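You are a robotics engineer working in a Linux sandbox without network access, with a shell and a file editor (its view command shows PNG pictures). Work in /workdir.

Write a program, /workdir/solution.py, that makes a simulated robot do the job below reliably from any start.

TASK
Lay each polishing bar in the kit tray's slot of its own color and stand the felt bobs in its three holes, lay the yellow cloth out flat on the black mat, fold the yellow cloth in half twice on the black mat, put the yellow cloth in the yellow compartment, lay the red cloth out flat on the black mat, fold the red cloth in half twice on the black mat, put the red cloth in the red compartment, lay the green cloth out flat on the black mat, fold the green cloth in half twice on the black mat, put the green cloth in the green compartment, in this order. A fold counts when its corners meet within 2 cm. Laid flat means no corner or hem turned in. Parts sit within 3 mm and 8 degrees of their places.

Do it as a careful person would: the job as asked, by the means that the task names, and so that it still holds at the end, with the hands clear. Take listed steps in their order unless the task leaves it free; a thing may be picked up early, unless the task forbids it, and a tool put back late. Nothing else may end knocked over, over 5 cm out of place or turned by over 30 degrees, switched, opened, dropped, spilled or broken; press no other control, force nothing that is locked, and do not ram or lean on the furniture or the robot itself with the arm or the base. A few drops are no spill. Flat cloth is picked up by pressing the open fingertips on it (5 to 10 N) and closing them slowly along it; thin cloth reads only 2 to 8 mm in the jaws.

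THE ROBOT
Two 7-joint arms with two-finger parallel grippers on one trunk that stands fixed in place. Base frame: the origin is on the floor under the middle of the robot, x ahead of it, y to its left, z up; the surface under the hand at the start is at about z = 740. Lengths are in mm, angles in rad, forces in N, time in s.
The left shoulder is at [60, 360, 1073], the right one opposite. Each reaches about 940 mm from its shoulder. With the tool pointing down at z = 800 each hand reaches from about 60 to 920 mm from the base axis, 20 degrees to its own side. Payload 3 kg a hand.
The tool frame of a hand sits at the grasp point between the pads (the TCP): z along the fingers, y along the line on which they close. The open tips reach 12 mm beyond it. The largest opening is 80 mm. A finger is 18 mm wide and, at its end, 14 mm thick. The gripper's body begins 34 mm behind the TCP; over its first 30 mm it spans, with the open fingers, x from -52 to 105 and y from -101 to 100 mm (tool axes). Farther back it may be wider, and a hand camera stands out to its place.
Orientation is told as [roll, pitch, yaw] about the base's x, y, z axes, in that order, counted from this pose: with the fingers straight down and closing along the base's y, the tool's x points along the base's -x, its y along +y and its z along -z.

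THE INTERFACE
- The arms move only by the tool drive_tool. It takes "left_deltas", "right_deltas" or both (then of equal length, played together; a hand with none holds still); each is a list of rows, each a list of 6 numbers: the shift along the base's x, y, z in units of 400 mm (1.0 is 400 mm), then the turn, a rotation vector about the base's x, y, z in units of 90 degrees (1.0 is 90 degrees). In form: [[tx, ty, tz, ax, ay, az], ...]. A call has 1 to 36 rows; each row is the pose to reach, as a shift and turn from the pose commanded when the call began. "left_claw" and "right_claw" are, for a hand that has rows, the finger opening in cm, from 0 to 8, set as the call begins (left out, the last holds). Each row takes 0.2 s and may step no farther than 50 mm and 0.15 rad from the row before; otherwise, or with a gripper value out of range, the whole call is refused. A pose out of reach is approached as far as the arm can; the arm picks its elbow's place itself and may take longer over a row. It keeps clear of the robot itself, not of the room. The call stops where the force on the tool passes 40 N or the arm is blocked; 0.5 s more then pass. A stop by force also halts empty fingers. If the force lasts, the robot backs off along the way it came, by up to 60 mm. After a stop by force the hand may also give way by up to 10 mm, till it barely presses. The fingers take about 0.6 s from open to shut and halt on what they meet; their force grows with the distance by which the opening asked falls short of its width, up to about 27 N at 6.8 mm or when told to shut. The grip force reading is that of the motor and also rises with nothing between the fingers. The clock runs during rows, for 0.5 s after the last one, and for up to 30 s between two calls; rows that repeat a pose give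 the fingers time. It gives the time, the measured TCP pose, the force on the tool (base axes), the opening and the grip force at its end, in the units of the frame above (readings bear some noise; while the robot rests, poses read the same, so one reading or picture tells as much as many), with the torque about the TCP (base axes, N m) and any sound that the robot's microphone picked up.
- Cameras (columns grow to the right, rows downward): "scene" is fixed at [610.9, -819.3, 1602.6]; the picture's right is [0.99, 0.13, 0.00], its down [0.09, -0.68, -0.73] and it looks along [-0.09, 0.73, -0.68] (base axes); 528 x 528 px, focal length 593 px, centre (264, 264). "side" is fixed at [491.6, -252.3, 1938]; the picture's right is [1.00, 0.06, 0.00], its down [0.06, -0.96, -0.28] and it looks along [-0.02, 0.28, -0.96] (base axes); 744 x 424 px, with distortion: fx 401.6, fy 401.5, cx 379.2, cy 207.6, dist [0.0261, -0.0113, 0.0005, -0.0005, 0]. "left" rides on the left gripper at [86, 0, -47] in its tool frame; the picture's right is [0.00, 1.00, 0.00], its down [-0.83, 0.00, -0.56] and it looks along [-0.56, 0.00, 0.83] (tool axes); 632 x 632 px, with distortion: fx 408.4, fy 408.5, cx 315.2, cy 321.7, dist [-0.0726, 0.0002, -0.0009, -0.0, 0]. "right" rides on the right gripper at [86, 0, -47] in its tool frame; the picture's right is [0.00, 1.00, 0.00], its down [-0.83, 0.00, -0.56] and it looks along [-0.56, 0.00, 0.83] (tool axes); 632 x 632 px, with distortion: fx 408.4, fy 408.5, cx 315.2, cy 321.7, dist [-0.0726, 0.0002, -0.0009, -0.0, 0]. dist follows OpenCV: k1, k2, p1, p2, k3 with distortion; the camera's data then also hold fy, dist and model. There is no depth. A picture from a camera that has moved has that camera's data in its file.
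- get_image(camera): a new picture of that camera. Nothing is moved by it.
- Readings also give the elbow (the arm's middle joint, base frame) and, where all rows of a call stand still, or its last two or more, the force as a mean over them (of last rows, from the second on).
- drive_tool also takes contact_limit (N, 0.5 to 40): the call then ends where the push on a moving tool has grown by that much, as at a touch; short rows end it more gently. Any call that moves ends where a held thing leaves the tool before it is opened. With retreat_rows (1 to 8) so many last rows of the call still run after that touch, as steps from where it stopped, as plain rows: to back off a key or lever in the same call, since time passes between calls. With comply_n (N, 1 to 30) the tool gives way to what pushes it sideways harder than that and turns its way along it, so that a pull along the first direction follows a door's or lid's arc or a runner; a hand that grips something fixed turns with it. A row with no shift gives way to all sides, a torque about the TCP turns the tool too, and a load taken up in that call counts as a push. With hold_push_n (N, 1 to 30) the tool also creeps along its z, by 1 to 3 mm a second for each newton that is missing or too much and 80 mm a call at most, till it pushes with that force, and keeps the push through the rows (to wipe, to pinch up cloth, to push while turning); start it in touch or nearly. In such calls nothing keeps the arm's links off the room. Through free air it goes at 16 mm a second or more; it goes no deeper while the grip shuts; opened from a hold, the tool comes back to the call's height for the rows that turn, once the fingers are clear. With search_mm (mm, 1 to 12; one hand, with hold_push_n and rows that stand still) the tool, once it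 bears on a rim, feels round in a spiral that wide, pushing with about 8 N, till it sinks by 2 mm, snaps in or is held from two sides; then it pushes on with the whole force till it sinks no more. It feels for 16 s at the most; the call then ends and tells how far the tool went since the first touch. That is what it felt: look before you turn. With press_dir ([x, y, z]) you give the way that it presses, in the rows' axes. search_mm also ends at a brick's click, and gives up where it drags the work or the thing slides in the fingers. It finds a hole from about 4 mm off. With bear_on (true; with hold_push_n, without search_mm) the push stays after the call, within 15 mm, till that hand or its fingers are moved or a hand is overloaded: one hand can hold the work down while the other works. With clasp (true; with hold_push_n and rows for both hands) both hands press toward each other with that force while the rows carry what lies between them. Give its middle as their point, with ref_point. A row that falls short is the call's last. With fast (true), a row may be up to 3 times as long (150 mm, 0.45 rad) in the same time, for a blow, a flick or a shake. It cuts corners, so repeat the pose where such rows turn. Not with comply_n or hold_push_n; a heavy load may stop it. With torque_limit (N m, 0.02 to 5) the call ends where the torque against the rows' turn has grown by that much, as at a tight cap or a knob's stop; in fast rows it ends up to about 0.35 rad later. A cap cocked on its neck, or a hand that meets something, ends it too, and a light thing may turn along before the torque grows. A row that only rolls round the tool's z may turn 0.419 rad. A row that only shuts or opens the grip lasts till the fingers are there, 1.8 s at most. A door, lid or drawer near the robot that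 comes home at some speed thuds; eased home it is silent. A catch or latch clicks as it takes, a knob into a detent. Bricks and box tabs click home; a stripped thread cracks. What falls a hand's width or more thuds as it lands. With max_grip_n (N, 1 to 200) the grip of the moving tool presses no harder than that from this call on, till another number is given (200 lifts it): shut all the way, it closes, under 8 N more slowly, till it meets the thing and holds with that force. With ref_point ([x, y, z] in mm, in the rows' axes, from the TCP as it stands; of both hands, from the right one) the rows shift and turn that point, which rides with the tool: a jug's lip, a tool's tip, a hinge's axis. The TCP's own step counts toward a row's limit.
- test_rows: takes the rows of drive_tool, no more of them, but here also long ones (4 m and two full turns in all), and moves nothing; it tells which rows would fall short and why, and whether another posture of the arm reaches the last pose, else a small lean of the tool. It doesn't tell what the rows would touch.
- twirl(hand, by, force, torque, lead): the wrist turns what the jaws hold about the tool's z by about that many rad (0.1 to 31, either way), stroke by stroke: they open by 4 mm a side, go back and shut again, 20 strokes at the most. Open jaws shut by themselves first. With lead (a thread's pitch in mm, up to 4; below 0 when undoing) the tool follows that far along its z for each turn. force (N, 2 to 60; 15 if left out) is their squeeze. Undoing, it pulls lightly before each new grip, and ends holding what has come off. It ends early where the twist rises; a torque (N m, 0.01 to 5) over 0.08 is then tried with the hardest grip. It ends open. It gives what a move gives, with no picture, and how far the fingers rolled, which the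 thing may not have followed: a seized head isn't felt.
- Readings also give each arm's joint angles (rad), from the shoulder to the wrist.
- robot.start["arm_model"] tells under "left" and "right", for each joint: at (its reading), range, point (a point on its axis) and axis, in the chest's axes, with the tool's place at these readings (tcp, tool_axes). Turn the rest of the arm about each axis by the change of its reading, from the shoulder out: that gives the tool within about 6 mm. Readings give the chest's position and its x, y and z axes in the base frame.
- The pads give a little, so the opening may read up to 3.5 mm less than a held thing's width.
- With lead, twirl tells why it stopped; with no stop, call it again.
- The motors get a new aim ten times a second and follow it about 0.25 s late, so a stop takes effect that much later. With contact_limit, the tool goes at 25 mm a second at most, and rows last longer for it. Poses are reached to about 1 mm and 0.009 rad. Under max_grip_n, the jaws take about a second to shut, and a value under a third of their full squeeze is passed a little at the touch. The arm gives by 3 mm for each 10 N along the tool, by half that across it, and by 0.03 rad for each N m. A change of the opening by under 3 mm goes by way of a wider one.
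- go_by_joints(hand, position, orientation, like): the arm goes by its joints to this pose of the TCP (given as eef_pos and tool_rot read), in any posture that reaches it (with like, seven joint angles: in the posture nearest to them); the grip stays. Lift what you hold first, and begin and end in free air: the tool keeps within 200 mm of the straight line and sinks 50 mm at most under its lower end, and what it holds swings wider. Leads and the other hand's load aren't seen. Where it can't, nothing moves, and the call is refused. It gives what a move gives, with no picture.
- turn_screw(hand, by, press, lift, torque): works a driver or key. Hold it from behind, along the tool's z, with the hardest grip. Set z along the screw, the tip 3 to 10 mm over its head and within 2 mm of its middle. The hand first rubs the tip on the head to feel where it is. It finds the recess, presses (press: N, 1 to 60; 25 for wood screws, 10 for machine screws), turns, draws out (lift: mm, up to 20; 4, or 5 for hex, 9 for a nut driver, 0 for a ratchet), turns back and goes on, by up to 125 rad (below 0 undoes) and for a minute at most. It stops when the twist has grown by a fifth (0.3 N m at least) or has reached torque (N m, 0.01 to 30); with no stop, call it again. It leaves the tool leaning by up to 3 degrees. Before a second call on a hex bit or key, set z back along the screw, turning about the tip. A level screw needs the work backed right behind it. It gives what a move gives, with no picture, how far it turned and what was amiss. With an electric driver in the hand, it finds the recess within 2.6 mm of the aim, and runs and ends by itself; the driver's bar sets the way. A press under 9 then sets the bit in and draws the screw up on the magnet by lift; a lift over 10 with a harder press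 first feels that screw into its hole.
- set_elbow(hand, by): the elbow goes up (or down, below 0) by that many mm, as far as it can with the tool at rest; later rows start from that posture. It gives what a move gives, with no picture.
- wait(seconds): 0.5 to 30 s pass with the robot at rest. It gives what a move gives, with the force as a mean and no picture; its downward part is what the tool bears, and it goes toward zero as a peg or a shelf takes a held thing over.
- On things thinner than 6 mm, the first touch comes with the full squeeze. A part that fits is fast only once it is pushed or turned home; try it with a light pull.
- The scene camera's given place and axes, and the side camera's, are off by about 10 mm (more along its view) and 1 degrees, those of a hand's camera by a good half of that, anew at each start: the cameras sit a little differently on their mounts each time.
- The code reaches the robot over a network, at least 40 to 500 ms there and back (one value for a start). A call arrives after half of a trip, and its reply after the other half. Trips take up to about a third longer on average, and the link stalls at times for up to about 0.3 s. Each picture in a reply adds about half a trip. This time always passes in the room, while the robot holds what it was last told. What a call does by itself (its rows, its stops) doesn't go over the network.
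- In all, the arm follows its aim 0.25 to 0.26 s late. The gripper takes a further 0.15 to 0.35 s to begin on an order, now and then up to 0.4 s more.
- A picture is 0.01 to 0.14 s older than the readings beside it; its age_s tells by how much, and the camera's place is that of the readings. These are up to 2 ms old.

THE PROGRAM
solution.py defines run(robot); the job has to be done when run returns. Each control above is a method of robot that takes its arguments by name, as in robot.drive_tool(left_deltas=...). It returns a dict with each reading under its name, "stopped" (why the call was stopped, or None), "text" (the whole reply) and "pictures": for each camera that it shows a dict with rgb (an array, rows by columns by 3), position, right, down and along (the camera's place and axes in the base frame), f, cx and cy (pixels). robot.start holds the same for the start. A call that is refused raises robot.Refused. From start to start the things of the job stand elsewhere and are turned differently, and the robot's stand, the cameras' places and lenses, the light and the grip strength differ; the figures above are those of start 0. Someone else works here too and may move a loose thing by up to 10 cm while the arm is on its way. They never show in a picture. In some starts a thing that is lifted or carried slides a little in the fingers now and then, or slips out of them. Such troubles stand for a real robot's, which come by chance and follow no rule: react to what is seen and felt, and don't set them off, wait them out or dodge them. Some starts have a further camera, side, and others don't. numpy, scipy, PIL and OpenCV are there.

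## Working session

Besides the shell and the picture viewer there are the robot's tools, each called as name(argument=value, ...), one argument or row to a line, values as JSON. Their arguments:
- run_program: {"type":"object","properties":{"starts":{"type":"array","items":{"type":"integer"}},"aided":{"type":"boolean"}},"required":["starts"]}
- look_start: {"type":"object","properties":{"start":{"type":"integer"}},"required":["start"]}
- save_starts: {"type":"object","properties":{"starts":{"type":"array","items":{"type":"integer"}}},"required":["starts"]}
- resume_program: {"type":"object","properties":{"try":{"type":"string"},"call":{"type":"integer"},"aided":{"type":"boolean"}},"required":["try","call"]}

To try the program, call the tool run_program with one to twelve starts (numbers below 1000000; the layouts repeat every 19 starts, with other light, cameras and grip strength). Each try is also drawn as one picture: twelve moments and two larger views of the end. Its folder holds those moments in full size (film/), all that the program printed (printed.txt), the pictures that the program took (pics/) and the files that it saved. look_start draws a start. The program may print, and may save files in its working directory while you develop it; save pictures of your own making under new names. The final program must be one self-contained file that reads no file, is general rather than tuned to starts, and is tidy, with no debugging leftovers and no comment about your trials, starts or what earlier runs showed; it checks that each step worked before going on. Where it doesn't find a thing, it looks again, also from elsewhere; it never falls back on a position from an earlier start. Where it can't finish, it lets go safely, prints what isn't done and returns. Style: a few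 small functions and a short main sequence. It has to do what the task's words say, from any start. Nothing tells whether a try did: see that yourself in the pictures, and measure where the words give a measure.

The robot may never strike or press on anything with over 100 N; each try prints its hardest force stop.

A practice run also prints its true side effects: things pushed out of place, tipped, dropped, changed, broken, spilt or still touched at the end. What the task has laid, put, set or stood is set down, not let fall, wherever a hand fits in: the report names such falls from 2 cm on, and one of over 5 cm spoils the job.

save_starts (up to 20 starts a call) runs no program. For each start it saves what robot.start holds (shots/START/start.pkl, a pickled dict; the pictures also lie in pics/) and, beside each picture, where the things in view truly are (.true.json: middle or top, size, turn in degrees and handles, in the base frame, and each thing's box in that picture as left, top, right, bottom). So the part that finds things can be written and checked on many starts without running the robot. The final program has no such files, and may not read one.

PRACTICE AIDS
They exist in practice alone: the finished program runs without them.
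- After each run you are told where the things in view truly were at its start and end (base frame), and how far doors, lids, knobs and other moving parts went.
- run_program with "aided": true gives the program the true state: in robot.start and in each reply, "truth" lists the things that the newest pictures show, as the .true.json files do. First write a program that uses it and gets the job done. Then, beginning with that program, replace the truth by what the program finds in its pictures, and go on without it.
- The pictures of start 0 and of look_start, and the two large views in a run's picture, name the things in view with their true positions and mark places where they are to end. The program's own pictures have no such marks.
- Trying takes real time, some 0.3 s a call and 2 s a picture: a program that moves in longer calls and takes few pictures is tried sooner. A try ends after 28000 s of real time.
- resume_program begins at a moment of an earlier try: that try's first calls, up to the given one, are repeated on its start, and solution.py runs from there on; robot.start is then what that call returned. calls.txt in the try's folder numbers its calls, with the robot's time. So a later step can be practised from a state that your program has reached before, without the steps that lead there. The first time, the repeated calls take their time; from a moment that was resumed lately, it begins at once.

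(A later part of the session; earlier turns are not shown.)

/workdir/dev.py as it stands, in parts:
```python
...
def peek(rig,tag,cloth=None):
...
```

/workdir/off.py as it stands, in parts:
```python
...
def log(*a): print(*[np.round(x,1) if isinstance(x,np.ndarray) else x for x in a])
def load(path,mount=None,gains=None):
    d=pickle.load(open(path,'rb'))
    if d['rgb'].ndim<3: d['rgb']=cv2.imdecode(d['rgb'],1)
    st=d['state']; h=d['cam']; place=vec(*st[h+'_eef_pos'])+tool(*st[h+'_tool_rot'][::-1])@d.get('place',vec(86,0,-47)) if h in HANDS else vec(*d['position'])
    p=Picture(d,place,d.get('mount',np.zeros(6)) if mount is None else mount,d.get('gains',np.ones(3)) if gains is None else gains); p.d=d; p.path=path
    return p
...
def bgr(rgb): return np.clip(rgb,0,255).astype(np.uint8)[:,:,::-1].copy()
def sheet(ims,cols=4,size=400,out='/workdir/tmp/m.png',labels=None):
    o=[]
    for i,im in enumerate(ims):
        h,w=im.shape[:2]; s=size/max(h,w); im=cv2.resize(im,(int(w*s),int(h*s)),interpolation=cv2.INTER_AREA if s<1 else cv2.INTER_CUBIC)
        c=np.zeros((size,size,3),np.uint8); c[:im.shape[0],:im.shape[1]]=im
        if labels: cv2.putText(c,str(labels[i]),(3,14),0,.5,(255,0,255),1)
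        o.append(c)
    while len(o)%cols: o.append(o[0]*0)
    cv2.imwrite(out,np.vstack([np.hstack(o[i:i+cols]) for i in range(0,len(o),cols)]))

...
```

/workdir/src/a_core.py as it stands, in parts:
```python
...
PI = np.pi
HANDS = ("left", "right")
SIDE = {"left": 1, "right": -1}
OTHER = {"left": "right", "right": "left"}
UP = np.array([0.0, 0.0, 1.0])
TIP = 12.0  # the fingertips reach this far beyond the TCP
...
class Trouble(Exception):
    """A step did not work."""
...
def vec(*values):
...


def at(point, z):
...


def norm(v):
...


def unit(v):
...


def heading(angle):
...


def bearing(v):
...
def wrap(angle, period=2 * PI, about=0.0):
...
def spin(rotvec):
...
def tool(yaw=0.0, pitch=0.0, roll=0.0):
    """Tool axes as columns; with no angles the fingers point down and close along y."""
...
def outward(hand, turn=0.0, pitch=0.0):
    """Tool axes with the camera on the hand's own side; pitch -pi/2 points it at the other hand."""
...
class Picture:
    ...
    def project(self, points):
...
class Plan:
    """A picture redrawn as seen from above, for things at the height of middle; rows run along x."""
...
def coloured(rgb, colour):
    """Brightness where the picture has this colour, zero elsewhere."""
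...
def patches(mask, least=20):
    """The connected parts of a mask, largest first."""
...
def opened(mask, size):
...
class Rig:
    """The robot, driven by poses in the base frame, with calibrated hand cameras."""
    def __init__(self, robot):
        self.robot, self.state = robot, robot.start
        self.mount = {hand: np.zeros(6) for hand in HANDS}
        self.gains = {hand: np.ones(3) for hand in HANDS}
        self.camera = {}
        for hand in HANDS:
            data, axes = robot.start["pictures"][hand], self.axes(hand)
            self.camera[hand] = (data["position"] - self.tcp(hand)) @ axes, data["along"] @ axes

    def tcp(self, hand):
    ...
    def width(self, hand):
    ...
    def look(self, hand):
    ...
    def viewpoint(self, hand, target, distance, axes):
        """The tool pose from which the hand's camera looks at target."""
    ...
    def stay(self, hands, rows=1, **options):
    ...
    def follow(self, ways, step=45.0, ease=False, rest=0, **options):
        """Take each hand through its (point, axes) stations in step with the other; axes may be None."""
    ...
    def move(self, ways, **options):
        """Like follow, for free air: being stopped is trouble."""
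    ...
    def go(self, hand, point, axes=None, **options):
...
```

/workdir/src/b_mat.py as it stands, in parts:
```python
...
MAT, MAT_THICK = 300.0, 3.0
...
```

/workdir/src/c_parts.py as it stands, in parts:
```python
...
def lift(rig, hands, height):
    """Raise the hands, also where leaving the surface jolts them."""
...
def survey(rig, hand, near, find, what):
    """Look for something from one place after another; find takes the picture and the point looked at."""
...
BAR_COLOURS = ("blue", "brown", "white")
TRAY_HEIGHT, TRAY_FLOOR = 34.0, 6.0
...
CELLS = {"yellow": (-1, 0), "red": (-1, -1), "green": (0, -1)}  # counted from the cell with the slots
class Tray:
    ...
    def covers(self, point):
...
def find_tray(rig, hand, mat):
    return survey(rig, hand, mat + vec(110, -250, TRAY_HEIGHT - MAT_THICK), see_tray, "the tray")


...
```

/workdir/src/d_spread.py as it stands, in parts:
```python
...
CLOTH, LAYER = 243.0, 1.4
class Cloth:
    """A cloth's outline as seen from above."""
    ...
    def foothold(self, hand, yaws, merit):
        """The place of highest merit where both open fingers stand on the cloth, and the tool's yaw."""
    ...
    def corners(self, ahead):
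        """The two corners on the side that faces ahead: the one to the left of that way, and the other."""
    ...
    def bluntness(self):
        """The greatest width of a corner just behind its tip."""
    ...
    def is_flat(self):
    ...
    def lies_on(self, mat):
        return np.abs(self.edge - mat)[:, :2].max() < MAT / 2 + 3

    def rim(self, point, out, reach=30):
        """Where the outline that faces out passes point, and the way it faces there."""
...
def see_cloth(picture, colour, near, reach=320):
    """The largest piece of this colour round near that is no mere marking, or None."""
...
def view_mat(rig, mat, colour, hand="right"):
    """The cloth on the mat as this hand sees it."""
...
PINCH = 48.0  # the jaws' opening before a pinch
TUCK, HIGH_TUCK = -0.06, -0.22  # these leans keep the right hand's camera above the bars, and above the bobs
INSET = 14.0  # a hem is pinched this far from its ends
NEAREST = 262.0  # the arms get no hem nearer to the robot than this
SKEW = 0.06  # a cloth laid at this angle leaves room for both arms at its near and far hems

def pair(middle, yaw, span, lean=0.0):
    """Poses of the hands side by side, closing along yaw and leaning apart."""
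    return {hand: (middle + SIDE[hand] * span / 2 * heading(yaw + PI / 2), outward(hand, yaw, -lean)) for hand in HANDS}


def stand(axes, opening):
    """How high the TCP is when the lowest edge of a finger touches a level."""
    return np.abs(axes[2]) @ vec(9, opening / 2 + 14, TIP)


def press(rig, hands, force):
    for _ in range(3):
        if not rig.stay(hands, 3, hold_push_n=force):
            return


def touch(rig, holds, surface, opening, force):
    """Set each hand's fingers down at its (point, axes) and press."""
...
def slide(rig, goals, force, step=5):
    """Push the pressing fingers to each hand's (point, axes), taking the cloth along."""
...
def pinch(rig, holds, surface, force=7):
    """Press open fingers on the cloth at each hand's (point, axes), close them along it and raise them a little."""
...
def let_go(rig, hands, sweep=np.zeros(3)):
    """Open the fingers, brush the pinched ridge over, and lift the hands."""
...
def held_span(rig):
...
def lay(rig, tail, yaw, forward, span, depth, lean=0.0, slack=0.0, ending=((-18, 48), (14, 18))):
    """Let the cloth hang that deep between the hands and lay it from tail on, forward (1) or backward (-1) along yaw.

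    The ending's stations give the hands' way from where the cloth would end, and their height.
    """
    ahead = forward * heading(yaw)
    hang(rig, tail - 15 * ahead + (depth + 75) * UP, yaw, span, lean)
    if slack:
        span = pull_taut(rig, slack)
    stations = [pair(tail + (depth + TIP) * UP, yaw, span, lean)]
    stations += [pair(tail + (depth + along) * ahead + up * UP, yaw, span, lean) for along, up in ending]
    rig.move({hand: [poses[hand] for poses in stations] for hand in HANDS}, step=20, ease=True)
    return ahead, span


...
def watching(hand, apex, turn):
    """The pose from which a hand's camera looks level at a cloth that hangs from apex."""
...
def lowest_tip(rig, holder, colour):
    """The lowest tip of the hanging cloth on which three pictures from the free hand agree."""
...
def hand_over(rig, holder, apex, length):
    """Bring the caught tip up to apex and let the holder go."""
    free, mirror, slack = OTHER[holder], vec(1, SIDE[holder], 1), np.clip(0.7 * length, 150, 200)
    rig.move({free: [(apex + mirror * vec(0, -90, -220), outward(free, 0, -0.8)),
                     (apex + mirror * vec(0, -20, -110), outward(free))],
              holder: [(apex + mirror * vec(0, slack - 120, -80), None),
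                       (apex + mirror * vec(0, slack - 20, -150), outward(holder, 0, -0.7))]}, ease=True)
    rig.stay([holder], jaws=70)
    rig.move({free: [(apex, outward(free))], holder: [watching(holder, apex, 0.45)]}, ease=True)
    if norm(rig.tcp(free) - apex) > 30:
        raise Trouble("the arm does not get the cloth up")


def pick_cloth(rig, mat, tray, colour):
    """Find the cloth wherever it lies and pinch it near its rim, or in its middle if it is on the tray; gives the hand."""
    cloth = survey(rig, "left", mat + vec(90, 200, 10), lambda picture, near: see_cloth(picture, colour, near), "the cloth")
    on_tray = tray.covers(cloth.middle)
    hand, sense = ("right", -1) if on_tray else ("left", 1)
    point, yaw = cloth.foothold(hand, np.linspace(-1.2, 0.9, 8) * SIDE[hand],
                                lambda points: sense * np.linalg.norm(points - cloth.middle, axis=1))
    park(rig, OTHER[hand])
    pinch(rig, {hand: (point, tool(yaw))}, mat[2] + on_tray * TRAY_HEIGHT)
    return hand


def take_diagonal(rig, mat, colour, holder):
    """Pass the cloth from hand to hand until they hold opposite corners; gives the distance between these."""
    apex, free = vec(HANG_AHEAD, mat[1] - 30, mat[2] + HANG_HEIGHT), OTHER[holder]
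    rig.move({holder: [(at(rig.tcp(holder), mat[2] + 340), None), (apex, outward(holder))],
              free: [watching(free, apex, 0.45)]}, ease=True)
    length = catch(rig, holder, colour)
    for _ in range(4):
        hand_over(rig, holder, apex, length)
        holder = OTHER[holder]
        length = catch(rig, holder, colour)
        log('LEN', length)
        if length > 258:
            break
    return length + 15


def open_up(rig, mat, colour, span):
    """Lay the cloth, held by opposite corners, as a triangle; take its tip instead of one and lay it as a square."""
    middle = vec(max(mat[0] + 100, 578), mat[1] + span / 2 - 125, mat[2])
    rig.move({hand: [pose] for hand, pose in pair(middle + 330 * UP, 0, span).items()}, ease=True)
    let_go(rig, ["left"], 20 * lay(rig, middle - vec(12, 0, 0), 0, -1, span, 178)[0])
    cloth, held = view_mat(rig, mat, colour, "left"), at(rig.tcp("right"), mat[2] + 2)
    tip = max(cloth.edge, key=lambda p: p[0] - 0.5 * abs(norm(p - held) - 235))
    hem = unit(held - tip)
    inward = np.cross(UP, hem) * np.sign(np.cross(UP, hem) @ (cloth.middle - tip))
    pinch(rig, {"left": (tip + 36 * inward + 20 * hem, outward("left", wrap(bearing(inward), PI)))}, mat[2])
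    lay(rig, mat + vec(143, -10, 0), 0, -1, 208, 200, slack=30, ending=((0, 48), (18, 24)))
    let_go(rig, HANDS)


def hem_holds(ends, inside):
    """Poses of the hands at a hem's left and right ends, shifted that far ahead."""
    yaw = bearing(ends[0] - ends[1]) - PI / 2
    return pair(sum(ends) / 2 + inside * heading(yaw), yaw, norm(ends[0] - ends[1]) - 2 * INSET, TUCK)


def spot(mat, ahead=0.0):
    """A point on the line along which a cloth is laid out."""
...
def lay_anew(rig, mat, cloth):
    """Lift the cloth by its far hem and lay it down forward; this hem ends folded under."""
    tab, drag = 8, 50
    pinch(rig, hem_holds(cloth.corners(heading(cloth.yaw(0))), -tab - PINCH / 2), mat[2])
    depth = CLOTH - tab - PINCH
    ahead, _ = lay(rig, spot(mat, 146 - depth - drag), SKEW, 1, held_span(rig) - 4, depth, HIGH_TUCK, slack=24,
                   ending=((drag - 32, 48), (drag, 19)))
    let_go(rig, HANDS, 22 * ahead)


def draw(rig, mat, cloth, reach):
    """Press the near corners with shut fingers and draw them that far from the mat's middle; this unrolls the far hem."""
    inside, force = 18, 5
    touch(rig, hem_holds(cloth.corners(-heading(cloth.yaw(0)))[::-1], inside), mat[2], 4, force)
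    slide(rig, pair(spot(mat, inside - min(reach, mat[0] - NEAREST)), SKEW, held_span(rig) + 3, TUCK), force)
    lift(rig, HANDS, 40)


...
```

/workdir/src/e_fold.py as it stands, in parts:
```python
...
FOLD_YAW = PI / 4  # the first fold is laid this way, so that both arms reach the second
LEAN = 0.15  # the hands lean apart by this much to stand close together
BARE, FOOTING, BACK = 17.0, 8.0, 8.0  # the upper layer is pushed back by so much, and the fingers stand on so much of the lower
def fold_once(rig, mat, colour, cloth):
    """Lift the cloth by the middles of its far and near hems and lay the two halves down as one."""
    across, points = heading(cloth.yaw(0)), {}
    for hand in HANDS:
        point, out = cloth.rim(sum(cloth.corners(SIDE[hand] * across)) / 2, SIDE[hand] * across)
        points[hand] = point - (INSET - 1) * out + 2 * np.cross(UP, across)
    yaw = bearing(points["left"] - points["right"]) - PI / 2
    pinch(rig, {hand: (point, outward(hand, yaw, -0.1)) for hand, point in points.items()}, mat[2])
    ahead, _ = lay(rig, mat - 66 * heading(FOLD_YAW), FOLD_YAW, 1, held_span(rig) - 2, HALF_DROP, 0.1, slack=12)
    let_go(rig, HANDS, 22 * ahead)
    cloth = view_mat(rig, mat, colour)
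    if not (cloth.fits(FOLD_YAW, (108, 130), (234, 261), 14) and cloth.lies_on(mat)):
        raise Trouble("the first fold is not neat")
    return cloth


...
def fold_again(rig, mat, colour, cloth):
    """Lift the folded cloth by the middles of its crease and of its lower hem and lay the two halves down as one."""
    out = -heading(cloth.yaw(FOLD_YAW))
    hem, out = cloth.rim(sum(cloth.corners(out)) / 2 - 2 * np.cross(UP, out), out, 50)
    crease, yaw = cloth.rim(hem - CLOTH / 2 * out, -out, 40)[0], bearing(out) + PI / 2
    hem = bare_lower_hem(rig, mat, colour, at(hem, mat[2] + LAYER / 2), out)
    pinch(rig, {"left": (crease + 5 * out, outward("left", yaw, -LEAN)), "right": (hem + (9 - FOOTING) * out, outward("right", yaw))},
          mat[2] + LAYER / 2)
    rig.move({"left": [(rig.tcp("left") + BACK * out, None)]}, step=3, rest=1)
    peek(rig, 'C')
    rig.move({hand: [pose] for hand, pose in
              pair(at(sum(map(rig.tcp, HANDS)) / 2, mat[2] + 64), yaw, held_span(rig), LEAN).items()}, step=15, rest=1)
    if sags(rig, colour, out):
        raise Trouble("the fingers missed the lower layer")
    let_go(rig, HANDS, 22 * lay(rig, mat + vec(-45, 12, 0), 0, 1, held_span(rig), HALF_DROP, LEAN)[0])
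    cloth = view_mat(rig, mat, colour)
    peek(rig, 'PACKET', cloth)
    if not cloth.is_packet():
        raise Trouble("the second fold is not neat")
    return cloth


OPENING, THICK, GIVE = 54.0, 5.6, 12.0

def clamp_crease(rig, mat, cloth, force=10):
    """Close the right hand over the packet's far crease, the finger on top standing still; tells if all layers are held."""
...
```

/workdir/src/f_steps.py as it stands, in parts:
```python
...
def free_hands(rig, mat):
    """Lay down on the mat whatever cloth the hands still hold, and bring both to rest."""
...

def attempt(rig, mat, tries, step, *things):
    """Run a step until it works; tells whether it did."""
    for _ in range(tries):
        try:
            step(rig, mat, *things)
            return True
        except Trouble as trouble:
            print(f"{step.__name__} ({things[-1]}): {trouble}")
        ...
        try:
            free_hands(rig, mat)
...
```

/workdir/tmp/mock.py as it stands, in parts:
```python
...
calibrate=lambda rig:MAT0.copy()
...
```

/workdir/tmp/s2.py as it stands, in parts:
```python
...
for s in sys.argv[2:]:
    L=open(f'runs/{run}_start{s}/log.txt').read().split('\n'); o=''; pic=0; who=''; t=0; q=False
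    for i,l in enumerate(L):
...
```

```bash
cd /workdir && grep -n "catch\|TIP\|LEN\|PINCH\|TROUBLE\|hand_over\|take_diag" runs/023_start5/log.txt | cut -c1-210 | awk 'NR<=34' ; echo ....; grep -n "catch\|TIP\|LEN\|PINCH\|TROUBLE\|hand_over\|take_diag" runs/023_start5/log.txt | cut -c1-170 | grep -v lowest_tip | tail -28
```

```text
37:PINCH 48.00 [('l', 9.4, 3.2)]
38:t61 take_diagonal n20 l[493.6,100.4,1271.7] F[1,0,-2] w2.7 g8 r[625.3,-167.3,977.9] F[-1,0,1] w79.9 g0 
39:t62 take_diagonal/catch/lowest_tip n2 r[624.9,-170.3,972.4] F[-1,0,-1] w79.9 g0 
40:  pic 12 right take_diagonal/catch/lowest_tip
41:t64 take_diagonal/catch/lowest_tip n7 r[405.6,-186.3,968.0] F[-1,1,0] w79.9 g0 
42:  pic 13 right take_diagonal/catch/lowest_tip
43:t66 take_diagonal/catch/lowest_tip n4 r[515.2,-195.6,971.7] F[0,0,0] w79.9 g0 
44:  pic 14 right take_diagonal/catch/lowest_tip
45:TIP [5.4,22.7,-213.5]
46:t68 take_diagonal/catch n7 r[496.0,10.6,1061.4] F[0,0,0] w70.1 g0 
47:t70 take_diagonal/catch n4 r[499.1,119.3,1056.9] F[-1,1,0] w70.1 g0 
48:t71 take_diagonal/catch n1 r[499.0,120.2,1057.0] F[0,-1,0] w0.1 g17 
49:t72 take_diagonal/catch n3 r[500.4,12.1,1059.2] F[1,0,0] w69.7 g0 
50:t74 take_diagonal/catch/lowest_tip n7 r[627.4,-170.3,968.4] F[0,0,0] w79.9 g0 
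51:  pic 15 right take_diagonal/catch/lowest_tip
52:t77 take_diagonal/catch/lowest_tip n7 r[405.1,-184.0,974.6] F[0,0,0] w79.9 g0 
53:  pic 16 right take_diagonal/catch/lowest_tip
54:t78 take_diagonal/catch/lowest_tip n4 r[515.1,-197.8,971.5] F[0,0,1] w79.9 g0 
55:  pic 17 right take_diagonal/catch/lowest_tip
56:TIP [4.7,19.8,-214.9]
57:t80 take_diagonal/catch n7 r[496.7,10.7,1056.9] F[1,0,0] w69.7 g0 
58:t82 take_diagonal/catch n4 r[497.4,120.8,1054.3] F[1,0,0] w69.7 g0 
59:t83 take_diagonal/catch n1 r[497.8,120.7,1054.6] F[0,0,0] w0.0 g18 
60:t84 take_diagonal/catch n3 r[498.8,7.6,1059.6] F[0,2,-1] w69.8 g0 
61:t86 take_diagonal/catch/lowest_tip n7 r[624.1,-168.9,968.5] F[-1,0,0] w79.6 g0 
62:  pic 18 right take_diagonal/catch/lowest_tip
63:t88 take_diagonal/catch/lowest_tip n7 r[405.0,-185.0,972.4] F[0,0,0] w79.6 g0 
64:  pic 19 right take_diagonal/catch/lowest_tip
65:t90 take_diagonal/catch/lowest_tip n4 r[514.5,-196.6,970.0] F[0,-2,0] w79.6 g0 
66:  pic 20 right take_diagonal/catch/lowest_tip
67:TIP [4.5,20.4,-214.8]
68:t92 take_diagonal/catch n7 r[499.2,10.3,1056.6] F[0,0,-1] w69.7 g0 
69:t94 take_diagonal/catch n4 r[498.0,119.2,1057.0] F[0,0,0] w69.7 g0 
70:t95 take_diagonal/catch n1 r[498.1,119.2,1057.0] F[0,0,0] w0.0 g18 
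....
344:t476 take_diagonal/catch n1 r[503.5,135.4,1143.1] F[0,-1,1] w1.7 g13 
345:t480 take_diagonal/hand_over n16 l[495.3,228.0,1123.5] F[0,-1,0] w3.8 g23 r[494.3,82.6,1161.8] F[0,0,-1] w1.8 g13 
346:t481 take_diagonal/hand_over n1 l[495.5,227.9,1123.5] F[0,0,0] w69.8 g0 
347:t484 take_diagonal/hand_over n10 l[623.6,371.2,973.5] F[0,0,0] w69.8 g0 r[495.0,100.3,1274.9] F[0,0,0] w1.8 g13 
354:TIP [19.9,27.6,-224.9]
355:t490 take_diagonal/catch n6 l[512.1,236.9,1050.1] F[0,0,0] w69.7 g0 
356:t492 take_diagonal/catch n4 l[515.3,128.2,1048.6] F[0,0,0] w69.7 g0 
357:t493 take_diagonal/catch n1 l[515.4,128.6,1048.5] F[0,0,0] w1.9 g23 
358:LEN 227.45
359:t497 take_diagonal/hand_over n16 l[496.1,120.6,1163.6] F[-1,-1,1] w1.9 g23 r[495.8,-40.0,1121.9] F[0,0,0] w1.8 g13 
360:t498 take_diagonal/hand_over n1 r[495.9,-40.0,1121.9] F[-1,1,0] w69.9 g0 
361:t501 take_diagonal/hand_over n10 l[496.3,100.6,1274.0] F[1,-1,0] w1.9 g23 r[624.5,-169.7,974.9] F[0,0,0] w69.9 g0 
368:TIP [13.6,33.5,-278.3]
369:t508 take_diagonal/catch n6 r[507.3,26.8,994.8] F[-1,0,2] w69.9 g0 
370:t509 take_diagonal/catch n4 r[512.0,132.8,993.8] F[0,0,0] w69.9 g0 
371:t510 take_diagonal/catch n1 r[511.5,133.2,994.0] F[0,0,0] w0.0 g18 
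372:t512 take_diagonal/catch n3 r[509.6,25.1,997.6] F[0,0,0] w69.9 g0 
379:TIP [15.2,39.7,-276.2]
380:t520 take_diagonal/catch n7 r[513.2,29.9,997.8] F[0,0,1] w69.6 g0 
381:t521 take_diagonal/catch n4 r[511.8,138.2,997.6] F[0,0,0] w69.6 g0 
382:t522 take_diagonal/catch n1 r[511.8,138.1,997.5] F[1,0,0] w0.0 g18 
383:t524 take_diagonal/catch n3 r[508.9,30.7,999.1] F[1,0,0] w69.7 g0 
390:TIP [11.5,18.7,-280.6]
391:t532 take_diagonal/catch n6 r[504.7,12.3,995.9] F[0,0,0] w69.8 g0 
392:t534 take_diagonal/catch n4 r[509.6,114.4,993.1] F[0,0,1] w69.8 g0 
393:t535 take_diagonal/catch n1 r[509.4,114.6,992.8] F[0,0,0] w0.0 g17 
394:t536 take_diagonal/catch n3 r[508.7,12.8,994.7] F[0,0,0] w70.0 g0 
395:TROUBLE pack_cloth green the fingers missed the hanging cloth
```

```bash
cd /workdir && grep -n -A22 "UNDER" runs/023_start3/log.txt | cut -c1-230; grep -n -B6 -A1 "held thing" runs/023_start0/log.txt | cut -c1-230 | head -20
```

```text
305:UNDER 1.00
306-TROUBLE pack_cloth yellow the fingers missed the lower layer
307-t509 free_hands/lift n1 l[505.3,159.2,822.5] F[0,0,-1] w2.1 g14 r[437.9,95.3,823.5] F[0,0,0] w2.2 g10 
308-t513 free_hands n24 l[483.2,206.1,1008.6] F[2,1,0] w2.0 g14 r[483.9,55.1,1008.6] F[1,-1,-1] w0.0 g0 stopped in row 17 (right hand): the held thing left the tool; the commanded pose is now the measured
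309-TROUBLE2 stopped in row 17 (right hand): the held thing left the tool; the commanded pose is now the measured one
310-t514 lift n2 l[482.2,204.2,1039.3] F[0,0,-1] w2.0 g14 r[483.1,54.4,1039.7] F[1,0,0] w0.0 g0 
311-VARIANT yellow 17 8 8 None
312-t518 pick_cloth/survey/park n11 r[428.3,-428.9,1058.9] F[0,0,1] w0.0 g0 
313-t524 pick_cloth/survey/travel n13 l[546.8,331.2,1048.2] F[1,1,0] w2.1 g14 
314-  pic 40 left pick_cloth/survey
315-t527 pick_cloth/pinch/touch/travel n9 l[787.4,181.2,827.4] F[0,0,1] w48.3 g0 
316-t528 pick_cloth/pinch/touch n3 l[787.7,178.7,765.6] F[0,1,0] w48.3 g0 
317-t530 pick_cloth/pinch/touch n3 l[787.7,179.5,759.5] F[0,1,0] w48.3 g0 
318-t531 pick_cloth/pinch/touch n3 l[788.7,180.4,754.2] F[0,0,0] w48.3 g0 
319-t532 pick_cloth/pinch/touch/press n3 l[788.9,180.6,752.3] F[-1,1,8] w48.3 g0 T[-5,9] 
320-t533 pick_cloth/pinch n1 l[790.0,180.8,752.7] F[0,0,2] w15.1 g1 T[-4,-3] stopped in row 1 (left hand): the force on the tool passed its limit at 40 N (the readings are from 
321-t534 pick_cloth/pinch/press n3 l[790.1,180.9,752.5] F[-3,2,7] w26.9 g1 T[4,8] 
322-t536 pick_cloth/pinch n1 l[790.6,180.5,752.4] F[-2,1,8] w0.0 g33 T[3,9] 
323-t536 pick_cloth/pinch/lift n1 l[789.6,181.0,758.3] F[0,0,0] w0.0 g34 
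324-PINCH 48.00 [('l', 0.0, 0.0)]
325-t538 pick_cloth/pinch/touch n1 l[789.5,180.8,758.3] F[0,-1,0] w54.2 g0 
326-t539 pick_cloth/pinch/touch n2 l[788.5,179.0,766.6] F[0,1,1] w54.2 g0 
327-t540 pick_cloth/pinch/touch n3 l[789.0,180.9,757.3] F[1,0,1] w54.2 g0 
154-t238 open_up/pinch/touch/press n3 l[458.7,152.2,756.6] F[0,0,1] w47.9 g0 T[-4,0] 
155-t239 open_up/pinch n1 l[458.9,152.2,756.5] F[-2,0,5] w37.9 g0 T[-3,0] stopped in row 1 (left hand): the force on the tool passed its limit at 40 N (the readings are from 
156-t240 open_up/pinch/press n3 l[459.4,152.2,756.4] F[-2,-1,11] w1.8 g7 T[4,5] 
157-t241 open_up/pinch n1 l[459.2,152.5,756.4] F[-2,0,10] w1.8 g6 T[-2,1] 
158-t242 open_up/pinch/lift n1 l[459.3,153.0,764.0] F[0,0,0] w1.8 g6 
159-PINCH 48.00 [('l', 1.8, 1.8)]
160:t247 open_up/lay/hang n20 l[636.7,225.1,1018.0] F[0,0,0] w0.2 g0 r[637.8,14.1,1019.5] F[0,1,0] w1.8 g27 stopped in row 20 (left hand): the held thing left the tool; the commanded pose is now the measured 
161:TROUBLE pack_cloth yellow stopped in row 20 (left hand): the held thing left the tool; the commanded pose is now the measured one
162-t248 free_hands/lift n1 l[636.5,224.8,1034.0] F[-1,0,0] w0.2 g0 r[637.9,14.2,1033.9] F[0,-1,-1] w1.8 g27 
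```

```bash
cd /workdir && grep -n "pic.*lowest_tip\|TIP" runs/023_start5/log.txt | tail -24 | awk '{print $1,$2,$3}' | tr '\n' ' '; cat > tmp/tp.py <<'E'
# tips: tp.py RUN start:firstpic,...
from off import *
import sys,re
run=sys.argv[1]; ims=[];lab=[]
for a in sys.argv[2:]:
    s,ks=a.split(':'); L=open(f'runs/{run}_start{s}/log.txt').read().split('\n')
    for k in map(int,ks.split(',')):
        i=[j for j,l in enumerate(L) if l.startswith(f'  pic {k} ')][0]
        tip=vec(*eval([l for l in L[i:] if l.startswith('TIP')][0].split()[1]))
        for n in range(k,k+3):
            p=load(f'runs/{run}_start{s}/s{n:03d}.pkl'); apex=vec(*p.d['state'][OTHER[p.d['cam']]+'_eef_pos'])
            im=bgr(p.rgb*1.3); c=p.project(apex+tip-12*UP); cv2.circle(im,tuple(int(x) for x in c),7,(255,0,255),1)
            c=p.project(apex-200*UP).astype(int); im=np.pad(im,((200,200),(200,200),(0,0)))[c[1]:c[1]+400,c[0]+60:c[0]+340]
            ims.append(im[::-1,::-1].copy()); lab.append(f'{s}:{n}')
ims=[cv2.putText(cv2.resize(i,(262,375)),l,(3,14),0,.5,(255,0,255),1) for i,l in zip(ims,lab)]
while len(ims)%6: ims.append(ims[0]*0)
cv2.imwrite('tmp/m.png',np.vstack([np.hstack(ims[i:i+6]) for i in range(0,len(ims),6)]))
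E

```

```text
106: pic 25 108: pic 26 110: pic 27 111:TIP [52.8,42.7,-272.9]  336: pic 47 338: pic 48 340: pic 49 341:TIP [4.6,36.0,-128.7]  349: pic 50 351: pic 51 353: pic 52 354:TIP [19.9,27.6,-224.9]  363: pic 53 365: pic 54 367: pic 55 368:TIP [13.6,33.5,-278.3]  374: pic 56 376: pic 57 378: pic 58 379:TIP [15.2,39.7,-276.2]  385: pic 59 387: pic 60 389: pic 61 390:TIP [11.5,18.7,-280.6]  
```

```bash
cd /workdir && ./py tmp/tp.py 023 5:12,18,53,56,59,25
```

```text
(no output)
```

View /workdir/tmp/m.png

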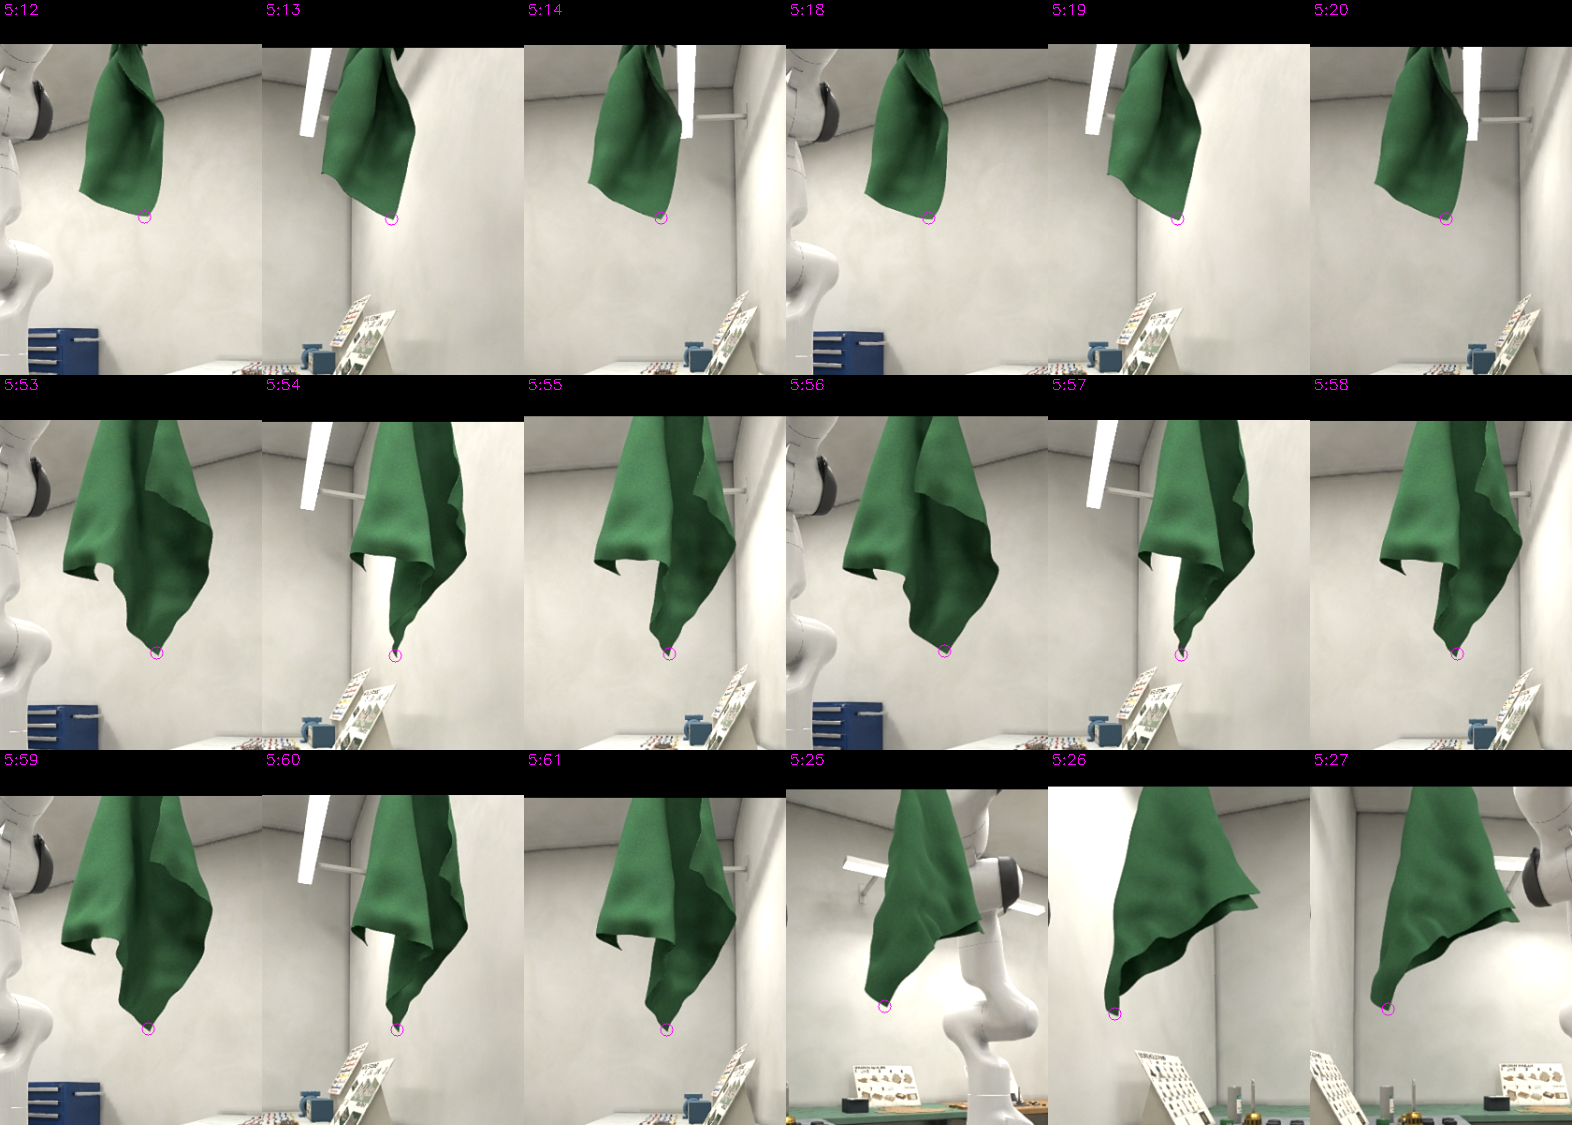

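```bash
cd /workdir && mkdir -p old/v23 && cp src/* old/v23/ && python3 - <<'E'
import re
def sub(path,a,b,n=1):
    s=open(path).read(); assert s.count(a)>=1,(path,a); open(path,'w').write(s.replace(a,b) if n==0 else s.replace(a,b,n))
def cut(path,start,end,new):
    s=open(path).read(); i=s.index(start); j=s.index(end,i) if end else len(s); open(path,'w').write(s[:i]+new+s[j:])
A,C,D,E,F='src/a_core.py','src/c_parts.py','src/d_spread.py','src/e_fold.py','src/f_steps.py'
sub(A,'''        self.camera = {}
''','''        self.camera, self.tray = {}, None
''')
sub(C,'''    return survey(rig, hand, mat + vec(110, -250, TRAY_HEIGHT - MAT_THICK), see_tray, "the tray")
''','''    rig.tray = survey(rig, hand, mat + vec(110, -250, TRAY_HEIGHT - MAT_THICK), see_tray, "the tray")
    return rig.tray
''')
sub(D,"MAT / 2 + 3","MAT / 2 + 6")
sub(D,'''TUCK, HIGH_TUCK = -0.06, -0.22  # these leans keep the right hand's camera above the bars, and above the bobs
''','''TUCK, HIGH_TUCK = -0.06, (0.1, -0.22)  # these leans keep the right hand's camera above the bars, and above the bobs
''')
cut(D,'def pair(','def stand(','''def pair(middle, yaw, span, lean=0.0):
    """Poses of the hands side by side, closing along yaw and leaning apart, both alike or each by its own angle."""
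    return {hand: (middle + SIDE[hand] * span / 2 * heading(yaw + PI / 2), outward(hand, yaw, -angle))
            for hand, angle in zip(HANDS, np.broadcast_to(lean, 2))}


''')
sub(D,'''    for _ in range(3):
        goal = lowest_tip(rig, holder, colour) + 12 * UP
''','''    for turn in (0, 1.2, -0.9):
        if turn:
            rig.move({holder: [(apex, outward(holder, SIDE[holder] * turn))], free: [watching(free, apex, 0.45)]}, ease=True)
        goal = lowest_tip(rig, holder, colour) + 12 * UP
''')
sub(D,"holder: [(apex + mirror * vec(0, slack - 120, -80), None),","holder: [(apex + mirror * vec(0, slack - 120, -80), outward(holder)),")
cut(D,'def pick_cloth(','def take_diagonal(','''def pick_cloth(rig, mat, colour):
    """Find the cloth and pinch it near its rim, or, if it is on the tray, clear of the walls; gives the hand."""
    def find(picture, near):
        return see_cloth(picture, colour, near)

    cloth = survey(rig, "left", mat + vec(90, 200, 10), find, "the cloth")
    if rig.tray.covers(cloth.middle):
        hand, surface, floors = "right", rig.tray.insert[2], list(rig.tray.floors.values())
        cloth = survey(rig, hand, cloth.middle, find, "the cloth")
        point, yaw = cloth.foothold(hand, [PI / 2], lambda points: -cdist(points, floors).min(axis=1))
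    else:
        hand, surface = "left", mat[2]
        point, yaw = cloth.foothold(hand, np.linspace(-1.2, 0.9, 8), lambda points: cdist(points, [cloth.middle])[:, 0])
    pinch(rig, {hand: (point, tool(yaw))}, surface)
    return hand


''')
cut(D,'def open_up(','def hem_holds(','''def lay_triangle(rig, mat, colour, holder):
    """Lay the cloth doubled along its diagonal, the right hand keeping its corner; gives it as it lies."""
    for _ in range(3):
        span = take_diagonal(rig, mat, colour, holder)
        middle, holder = vec(max(mat[0] + 100, 578), mat[1] + span / 2 - 125, mat[2]), "right"
        rig.move({hand: [pose] for hand, pose in pair(middle + 330 * UP, 0, span).items()}, ease=True)
        let_go(rig, ["left"], 20 * lay(rig, middle - vec(12, 0, 0), 0, -1, span, 178))
        cloth = view_mat(rig, mat, colour, "left")
        if cloth.share > 0.42:
            return cloth
    raise Trouble("the cloth stays rolled up")


def open_up(rig, mat, cloth):
    """Take the upper tip of the triangle with the left hand and lay the cloth as a square."""
    held = at(rig.tcp("right"), mat[2] + 2)
    tip = max(cloth.edge, key=lambda p: p[0] - 0.5 * abs(norm(p - held) - 235))
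    hem = unit(held - tip)
    inward = np.cross(UP, hem) * np.sign(np.cross(UP, hem) @ (cloth.middle - tip))
    pinch(rig, {"left": (tip + 36 * inward + 20 * hem, outward("left", wrap(bearing(inward), PI)))}, mat[2])
    lay(rig, mat + vec(143, -10, 0), 0, -1, 208, 200, slack=30, ending=((0, 48), (18, 24)))
    let_go(rig, HANDS)


''')
sub(D,"    return ahead, span\n","    return ahead\n")
sub(D,"    The ending's stations give the hands' way from where the cloth would end, and their height.\n","    The ending's stations give the hands' way from where the cloth would end, and their height. Gives the way it went.\n")
sub(D,'''    ahead, _ = lay(rig, spot(mat, 146 - depth - drag), SKEW, 1, held_span(rig) - 4, depth, HIGH_TUCK, slack=24,
                   ending=((drag - 32, 48), (drag, 19)))''','''    ahead = lay(rig, spot(mat, 146 - depth - drag), SKEW, 1, held_span(rig) - 4, depth, HIGH_TUCK, slack=24,
                ending=((drag - 32, 48), (drag, 19)))''')
cut(D,'def draw(',None,'''def draw(rig, mat, cloth):
    """Press the near corners with shut fingers and draw them to the mat's near edge; this unrolls the far hem."""
    inside, force, reach = 18, 5, min(MAT / 2 - 3, mat[0] - NEAREST)
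    touch(rig, hem_holds(cloth.corners(-heading(cloth.yaw(0)))[::-1], inside), mat[2], 4, force)
    slide(rig, pair(spot(mat, inside - reach), SKEW, held_span(rig) + 3, TUCK), force)
    lift(rig, HANDS, 40)


def lay_flat(rig, mat, colour):
    """Spread the cloth on the mat; gives it as it lies."""
    open_up(rig, mat, lay_triangle(rig, mat, colour, pick_cloth(rig, mat, colour)))
    cloth = view_mat(rig, mat, colour)
    for _ in range(3):
        if cloth.share < 0.55:
            break
        lay_anew(rig, mat, cloth)
        cloth = view_mat(rig, mat, colour)
        if cloth.share < 0.75:
            continue
        draw(rig, mat, cloth)
        cloth = view_mat(rig, mat, colour)
        log('   BL', cloth.bluntness(), np.abs(cloth.edge - mat)[:, :2].max())
        if cloth.is_flat() and cloth.lies_on(mat):
            log('FLAT!')
            return cloth
    raise Trouble("the cloth does not lie flat")
''')
sub(E,"    ahead, _ = lay(rig, mat - 66","    ahead = lay(rig, mat - 66")
sub(E,"HALF_DROP, LEAN)[0])","HALF_DROP, LEAN))")
cut(E,'OPENING, THICK, GIVE',None,'''def clamp_crease(rig, mat, cloth):
    """Close the right hand over the packet's far crease, its finger on top standing still and the other on the mat."""
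    ahead, force = heading(cloth.yaw(0)), 10
    edge, out = cloth.rim(sum(cloth.corners(ahead)) / 2, ahead)

    def pose(gap):
        roll = spin(min(4 * LAYER / (gap + 14), 0.2) * np.cross(UP, out))
        return at(edge - (CLAMP - 4 - max(gap, 8) / 2) * out, rig.tcp("right")[2]), roll @ outward("right", bearing(out))

    touch(rig, {"right": pose(CLAMP)}, mat[2] + 1, CLAMP, force)
    for gap in np.linspace(CLAMP, 0, 8)[1:]:
        rig.follow({"right": [pose(gap)]}, step=2.5, jaws=gap, hold_push_n=force)
    rig.stay(["right"], jaws=0)
    peek(rig, 'C')
    log('CLAMP', rig.width('right'))
    lift(rig, ["right"], 25)
    if rig.width("right") < 0.7:
        raise Trouble("the fingers missed the folded cloth")


def put_away(rig, mat, colour, cloth):
    """Lift the packet by its crease and lay it into its compartment."""
    tray = find_tray(rig, "right", mat)
    floor, ahead, depth = tray.floors[colour], heading(tray.yaw), CLOTH / 2 - CLAMP + 6
    tail = floor - 70 * ahead
    clamp_crease(rig, mat, cloth)
    high = rig.tcp("right") + vec(-40, 0, depth + 60)
    rig.move({"right": [(high, outward("right", tray.yaw))]}, step=25, ease=True, rest=1)
    peek(rig, 'HANG')
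    rig.go("right", at(tail, high[2]), step=25, ease=True, rest=2)
    rig.move({"right": [(tail + along * ahead + up * UP, None) for along, up in
                        ((0, depth + TIP), (depth - 14, 48), (depth + 12, 24))]}, step=15, ease=True)
    let_go(rig, ["right"], 10 * ahead)
    rig.go("right", *rig.viewpoint("right", floor, 330, tool(0, 0.55)), jaws=80, rest=1)
    plan = Plan(rig.look("right"), floor + 6 * UP, 100)
    parts = patches(opened(coloured(plan.rgb, colour) > 0, 17), 8000)
    peek(rig, 'STOWED', parts and Cloth(plan, parts[0]))
    if not parts:
        raise Trouble("the cloth does not lie in its compartment")


def pack_cloth(rig, mat, colour):
    cloth = lay_flat(rig, mat, colour)
    cloth = fold_once(rig, mat, colour, cloth)
    cloth = fold_again(rig, mat, colour, cloth)
    put_away(rig, mat, colour, cloth)
''')
sub(E,"LEAN = 0.15 ","CLAMP = 54.0  # the jaws' opening before they close over a packet's crease\nLEAN = 0.15 ")
cut(F,'def attempt(',None,'''def recover(rig, mat):
    for _ in range(3):
        try:
            return free_hands(rig, mat)
        except Trouble as trouble:
            print(f"clearing the hands: {trouble}")
            log('TROUBLE2', str(trouble)[:150])


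def attempt(rig, mat, name, step, thing, tries):
    """Run a step until it works; tells whether it did."""
    for _ in range(tries):
        try:
            step(rig, mat, thing)
            print(f"{name}: done")
            return True
        except (Trouble, ValueError) as trouble:
            print(f"{name}: {trouble}")
            log('TROUBLE', step.__name__, thing, str(trouble)[:150])
            recover(rig, mat)
    return False
''')
open('src/z_main.py','w').write('''

def set_up(rig):
    """The middle of the mat, once the cameras are calibrated on it, or None."""
    for _ in range(3):
        try:
            return calibrate(rig)
        except Trouble as trouble:
            print(f"looking at the mat: {trouble}")
    return None


def run(robot):
    steps = [(f"laying the {colour} bar", lay_bar, colour, 6) for colour in BAR_COLOURS]
    steps += [(f"standing bob {hole + 1}", stand_bob, hole, 6) for hole in range(3)]
    steps += [(f"packing the {colour} cloth", pack_cloth, colour, 7) for colour in CELLS]
    rig = Rig(robot)
    mat = set_up(rig)
    if mat is not None:
        while steps and attempt(rig, mat, *steps[0]):
            steps.pop(0)
        recover(rig, mat)
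    print("not done: " + ", ".join(name for name, *_ in steps) if steps else "the kit is packed")
''')
E
cat tmp/mock.py | head -80; cat tmp/s2.py; ./py tmp/t1.py 023 4 390 3:34,35 7:37 17:43
```

```text
import pickle,sys,os
src=open('/workdir/solution.py').read(); os.makedirs('/tmp/mock',exist_ok=True); os.chdir('/tmp/mock'); open('log.txt','w')
exec(compile(src,'solution.py','exec'))
import glob
class Mock:
    class Refused(Exception): pass
    def __init__(s):
        s.start=pickle.load(open(sorted(glob.glob('/workdir/shots/0/start.pkl'))[0],'rb')); s.st={k:v for k,v in s.start.items() if k!='pictures'}; s.st['text']=''; s.st['stopped']=None; s.w=2.0
    def drive_tool(s,**kw):
        st=dict(s.st)
        for h in HANDS:
            if h+'_deltas' in kw:
                R=np.array(kw[h+'_deltas'])*np.repeat([400,PI/2],3); assert 1<=len(R)<=36; P=np.vstack([np.zeros(6),R])
                assert np.linalg.norm(np.diff(P[:,:3],axis=0),axis=1).max()<=50, 'long'
                r=Rotation.from_rotvec(P[:,3:]); assert (r[1:]*r[:-1].inv()).magnitude().max()<=.15,'turn'
                st[h+'_eef_pos']=(vec(*st[h+'_eef_pos'])+R[-1,:3]).tolist()
                ax=spin(R[-1,3:])@tool(*st[h+'_tool_rot'][::-1]); st[h+'_tool_rot']=Rotation.from_matrix(ax@np.diag([-1.,1,-1])).as_euler('xyz').tolist()
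                if h+'_claw' in kw: assert 0<=kw[h+'_claw']<=8; st[h+'_width']=max(round(kw[h+'_claw']*10,1),s.w); n=len(R)
                n=len(R); h0=h
        st['stopped']='touch' if 'contact_limit' in kw else None
        if kw.get('contact_limit')==2.5 and s.w>10: st[h0+'_eef_pos'][2]+=12
        st['t']+=n*.2+.8; st['text']=' '.join('%s%s'%(h[0],np.round(st[h+'_tool_rot'],2).tolist()) for h in HANDS if h+'_deltas' in kw).replace(', ',','); s.st=st; return st
    def go_by_joints(s,hand,position,orientation,like): s.st=dict(s.st); s.st[hand+'_joint angles']=like; return s.st
    def test_rows(s,**k): return {'text':'fine'}
    def __getattr__(s,k): return lambda **kw:1/0
    def wait(s,seconds): return s.st
    def get_image(s,camera): return {'pictures':s.start['pictures']}
def rect(mid,yaw,L,W,near,reach,cell):
    class P: pass
    pl=Plan.__new__(Plan); pl.corner=near-vec(reach,reach,0); pl.cell=cell; st=np.arange(0,2*reach,cell)
    pl.points=pl.corner+np.stack(np.meshgrid(st,st,[0.],indexing='ij'),-1)[:,:,0]; q=(pl.points-mid)@spin(UP*yaw)
    pl.rgb=np.zeros(pl.points.shape,np.float32)+100; pl.seen=np.ones(q.shape[:2],bool)
    return Cloth(pl,(np.abs(q[...,0])<L/2)&(np.abs(q[...,1])<W/2))
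MAT0=vec(480,130,742.4); SH=[(0.,243,243)]
calibrate=lambda rig:MAT0.copy()
def see_cloth(p,c,near,reach=320): return rect(MAT0,*SH[0],near,reach,1.)
def see_tray(p,near): return Tray(p,{c:vec(530,-122+52*i,774) for c,i in zip(BAR_COLOURS,(-1,0,1))})
NL=[0]
def locate(rig,kinds,colour,near,wanted,what):
    NL[0]+=1; kind=kinds[NL[0]%len(kinds)]; survey(rig,kind.hand,near,lambda p,t:1,''); rig.robot._r.w=kind.width-1.5; wanted(kind,near); return [(kind,near+vec(10,10,kind.levels[0]),.1)]
Tray.filled=lambda s,k,seat:'seat_part' in [f.name for f in traceback.extract_stack()]
def lowest_tip(rig,h,c): return rig.tcp(h)-vec(0,0,310)
def wrapf(name,shape):
    f=globals()[name]
    def g(*a,**k):
        r=f(*a,**k); SH[0]=shape; return r
    globals()[name]=g
exec(open('/workdir/tmp/mock_shapes.py').read())
run(Mock())
import re,sys,glob
run=sys.argv[1]
for s in sys.argv[2:]:
    L=open(f'runs/{run}_start{s}/log.txt').read().split('\n'); o=''; pic=0; who=''; t=0; q=False
    for i,l in enumerate(L):
        m=re.match(r't(\d+) ',l)
        if m: t=int(m.group(1))
        w=l.split()
        if l.startswith('  pic'): pic=w[1]; who=w[3] if len(w)>3 else ''
        if l.startswith('VARIANT'): o+='\n  t%d V %s'%(t,','.join(w[1:]))
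        if l.startswith('LEN'): o+=' L%d'%float(w[1])
        if l.startswith('CLOTH'):
            prev=[x for x in L[max(0,i-12):i] if re.match(r't\d+ ',x) and 'view_mat' not in x and 'park' not in x]
            tag=prev[-1].split()[1] if prev else ''; q=True
            tag='T' if 'open_up' in who else 'd' if 'draw' in tag else 'O' if 'open_up' in tag else 'A' if 'anew' in tag else 'F' if 'fold' in tag else 'c' if 'centre' in tag else '?'
            o+=' %s%s:%s'%(tag,pic,w[1][1:4] if w[1][0]=='0' else '1')
        if l.startswith('   blunt') and L[i+1].startswith('   BL'): o+=str([int(float(x)) for x in w[1][1:-1].split(',')]).replace(' ','')
        if l.startswith('   QUAD') and q and tag in 'dFc': q=False; o+='Q'+str([int(float(x)) for x in w[1][1:-1].split(',')]).replace(' ','')+'s%d'%float(w[-1])
        if l.startswith('FLAT!'): o+=' FLAT!\n      '
        if l.startswith('BARED'): o+=' B%s:%d'%(pic,float(w[3]))
        if l.startswith('UNDER'): o+=' U%s:%s'%(pic,w[1])
        if l.startswith('   PACKET'): o+=' P%dx%d'%(float(w[2]),float(w[3]))
        if l.startswith('LEVER'): o+=' lv%.1f/%d'%(float(w[1]),float(w[2]))
        if l.startswith('CLAMP'): o+=' CL%s:%s'%(pic,w[1])
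        if l.startswith('HANGW'): o+=' H'+w[1]
        if l.startswith('STOWED'): o+=' ST%s:%s %dx%d'%(pic,w[1],float(w[3]),float(w[4]))
        if l.startswith('TROUBLE'): o+=' !'+re.sub(r'stopped in row \d+ ','',' '.join(w[1 if w[0][-1]=='2' else 3:]))[:42]
        if l.startswith('DONE') and w[1] in('yellow','red','green'): o+=' '+l
    print(s,o)
```

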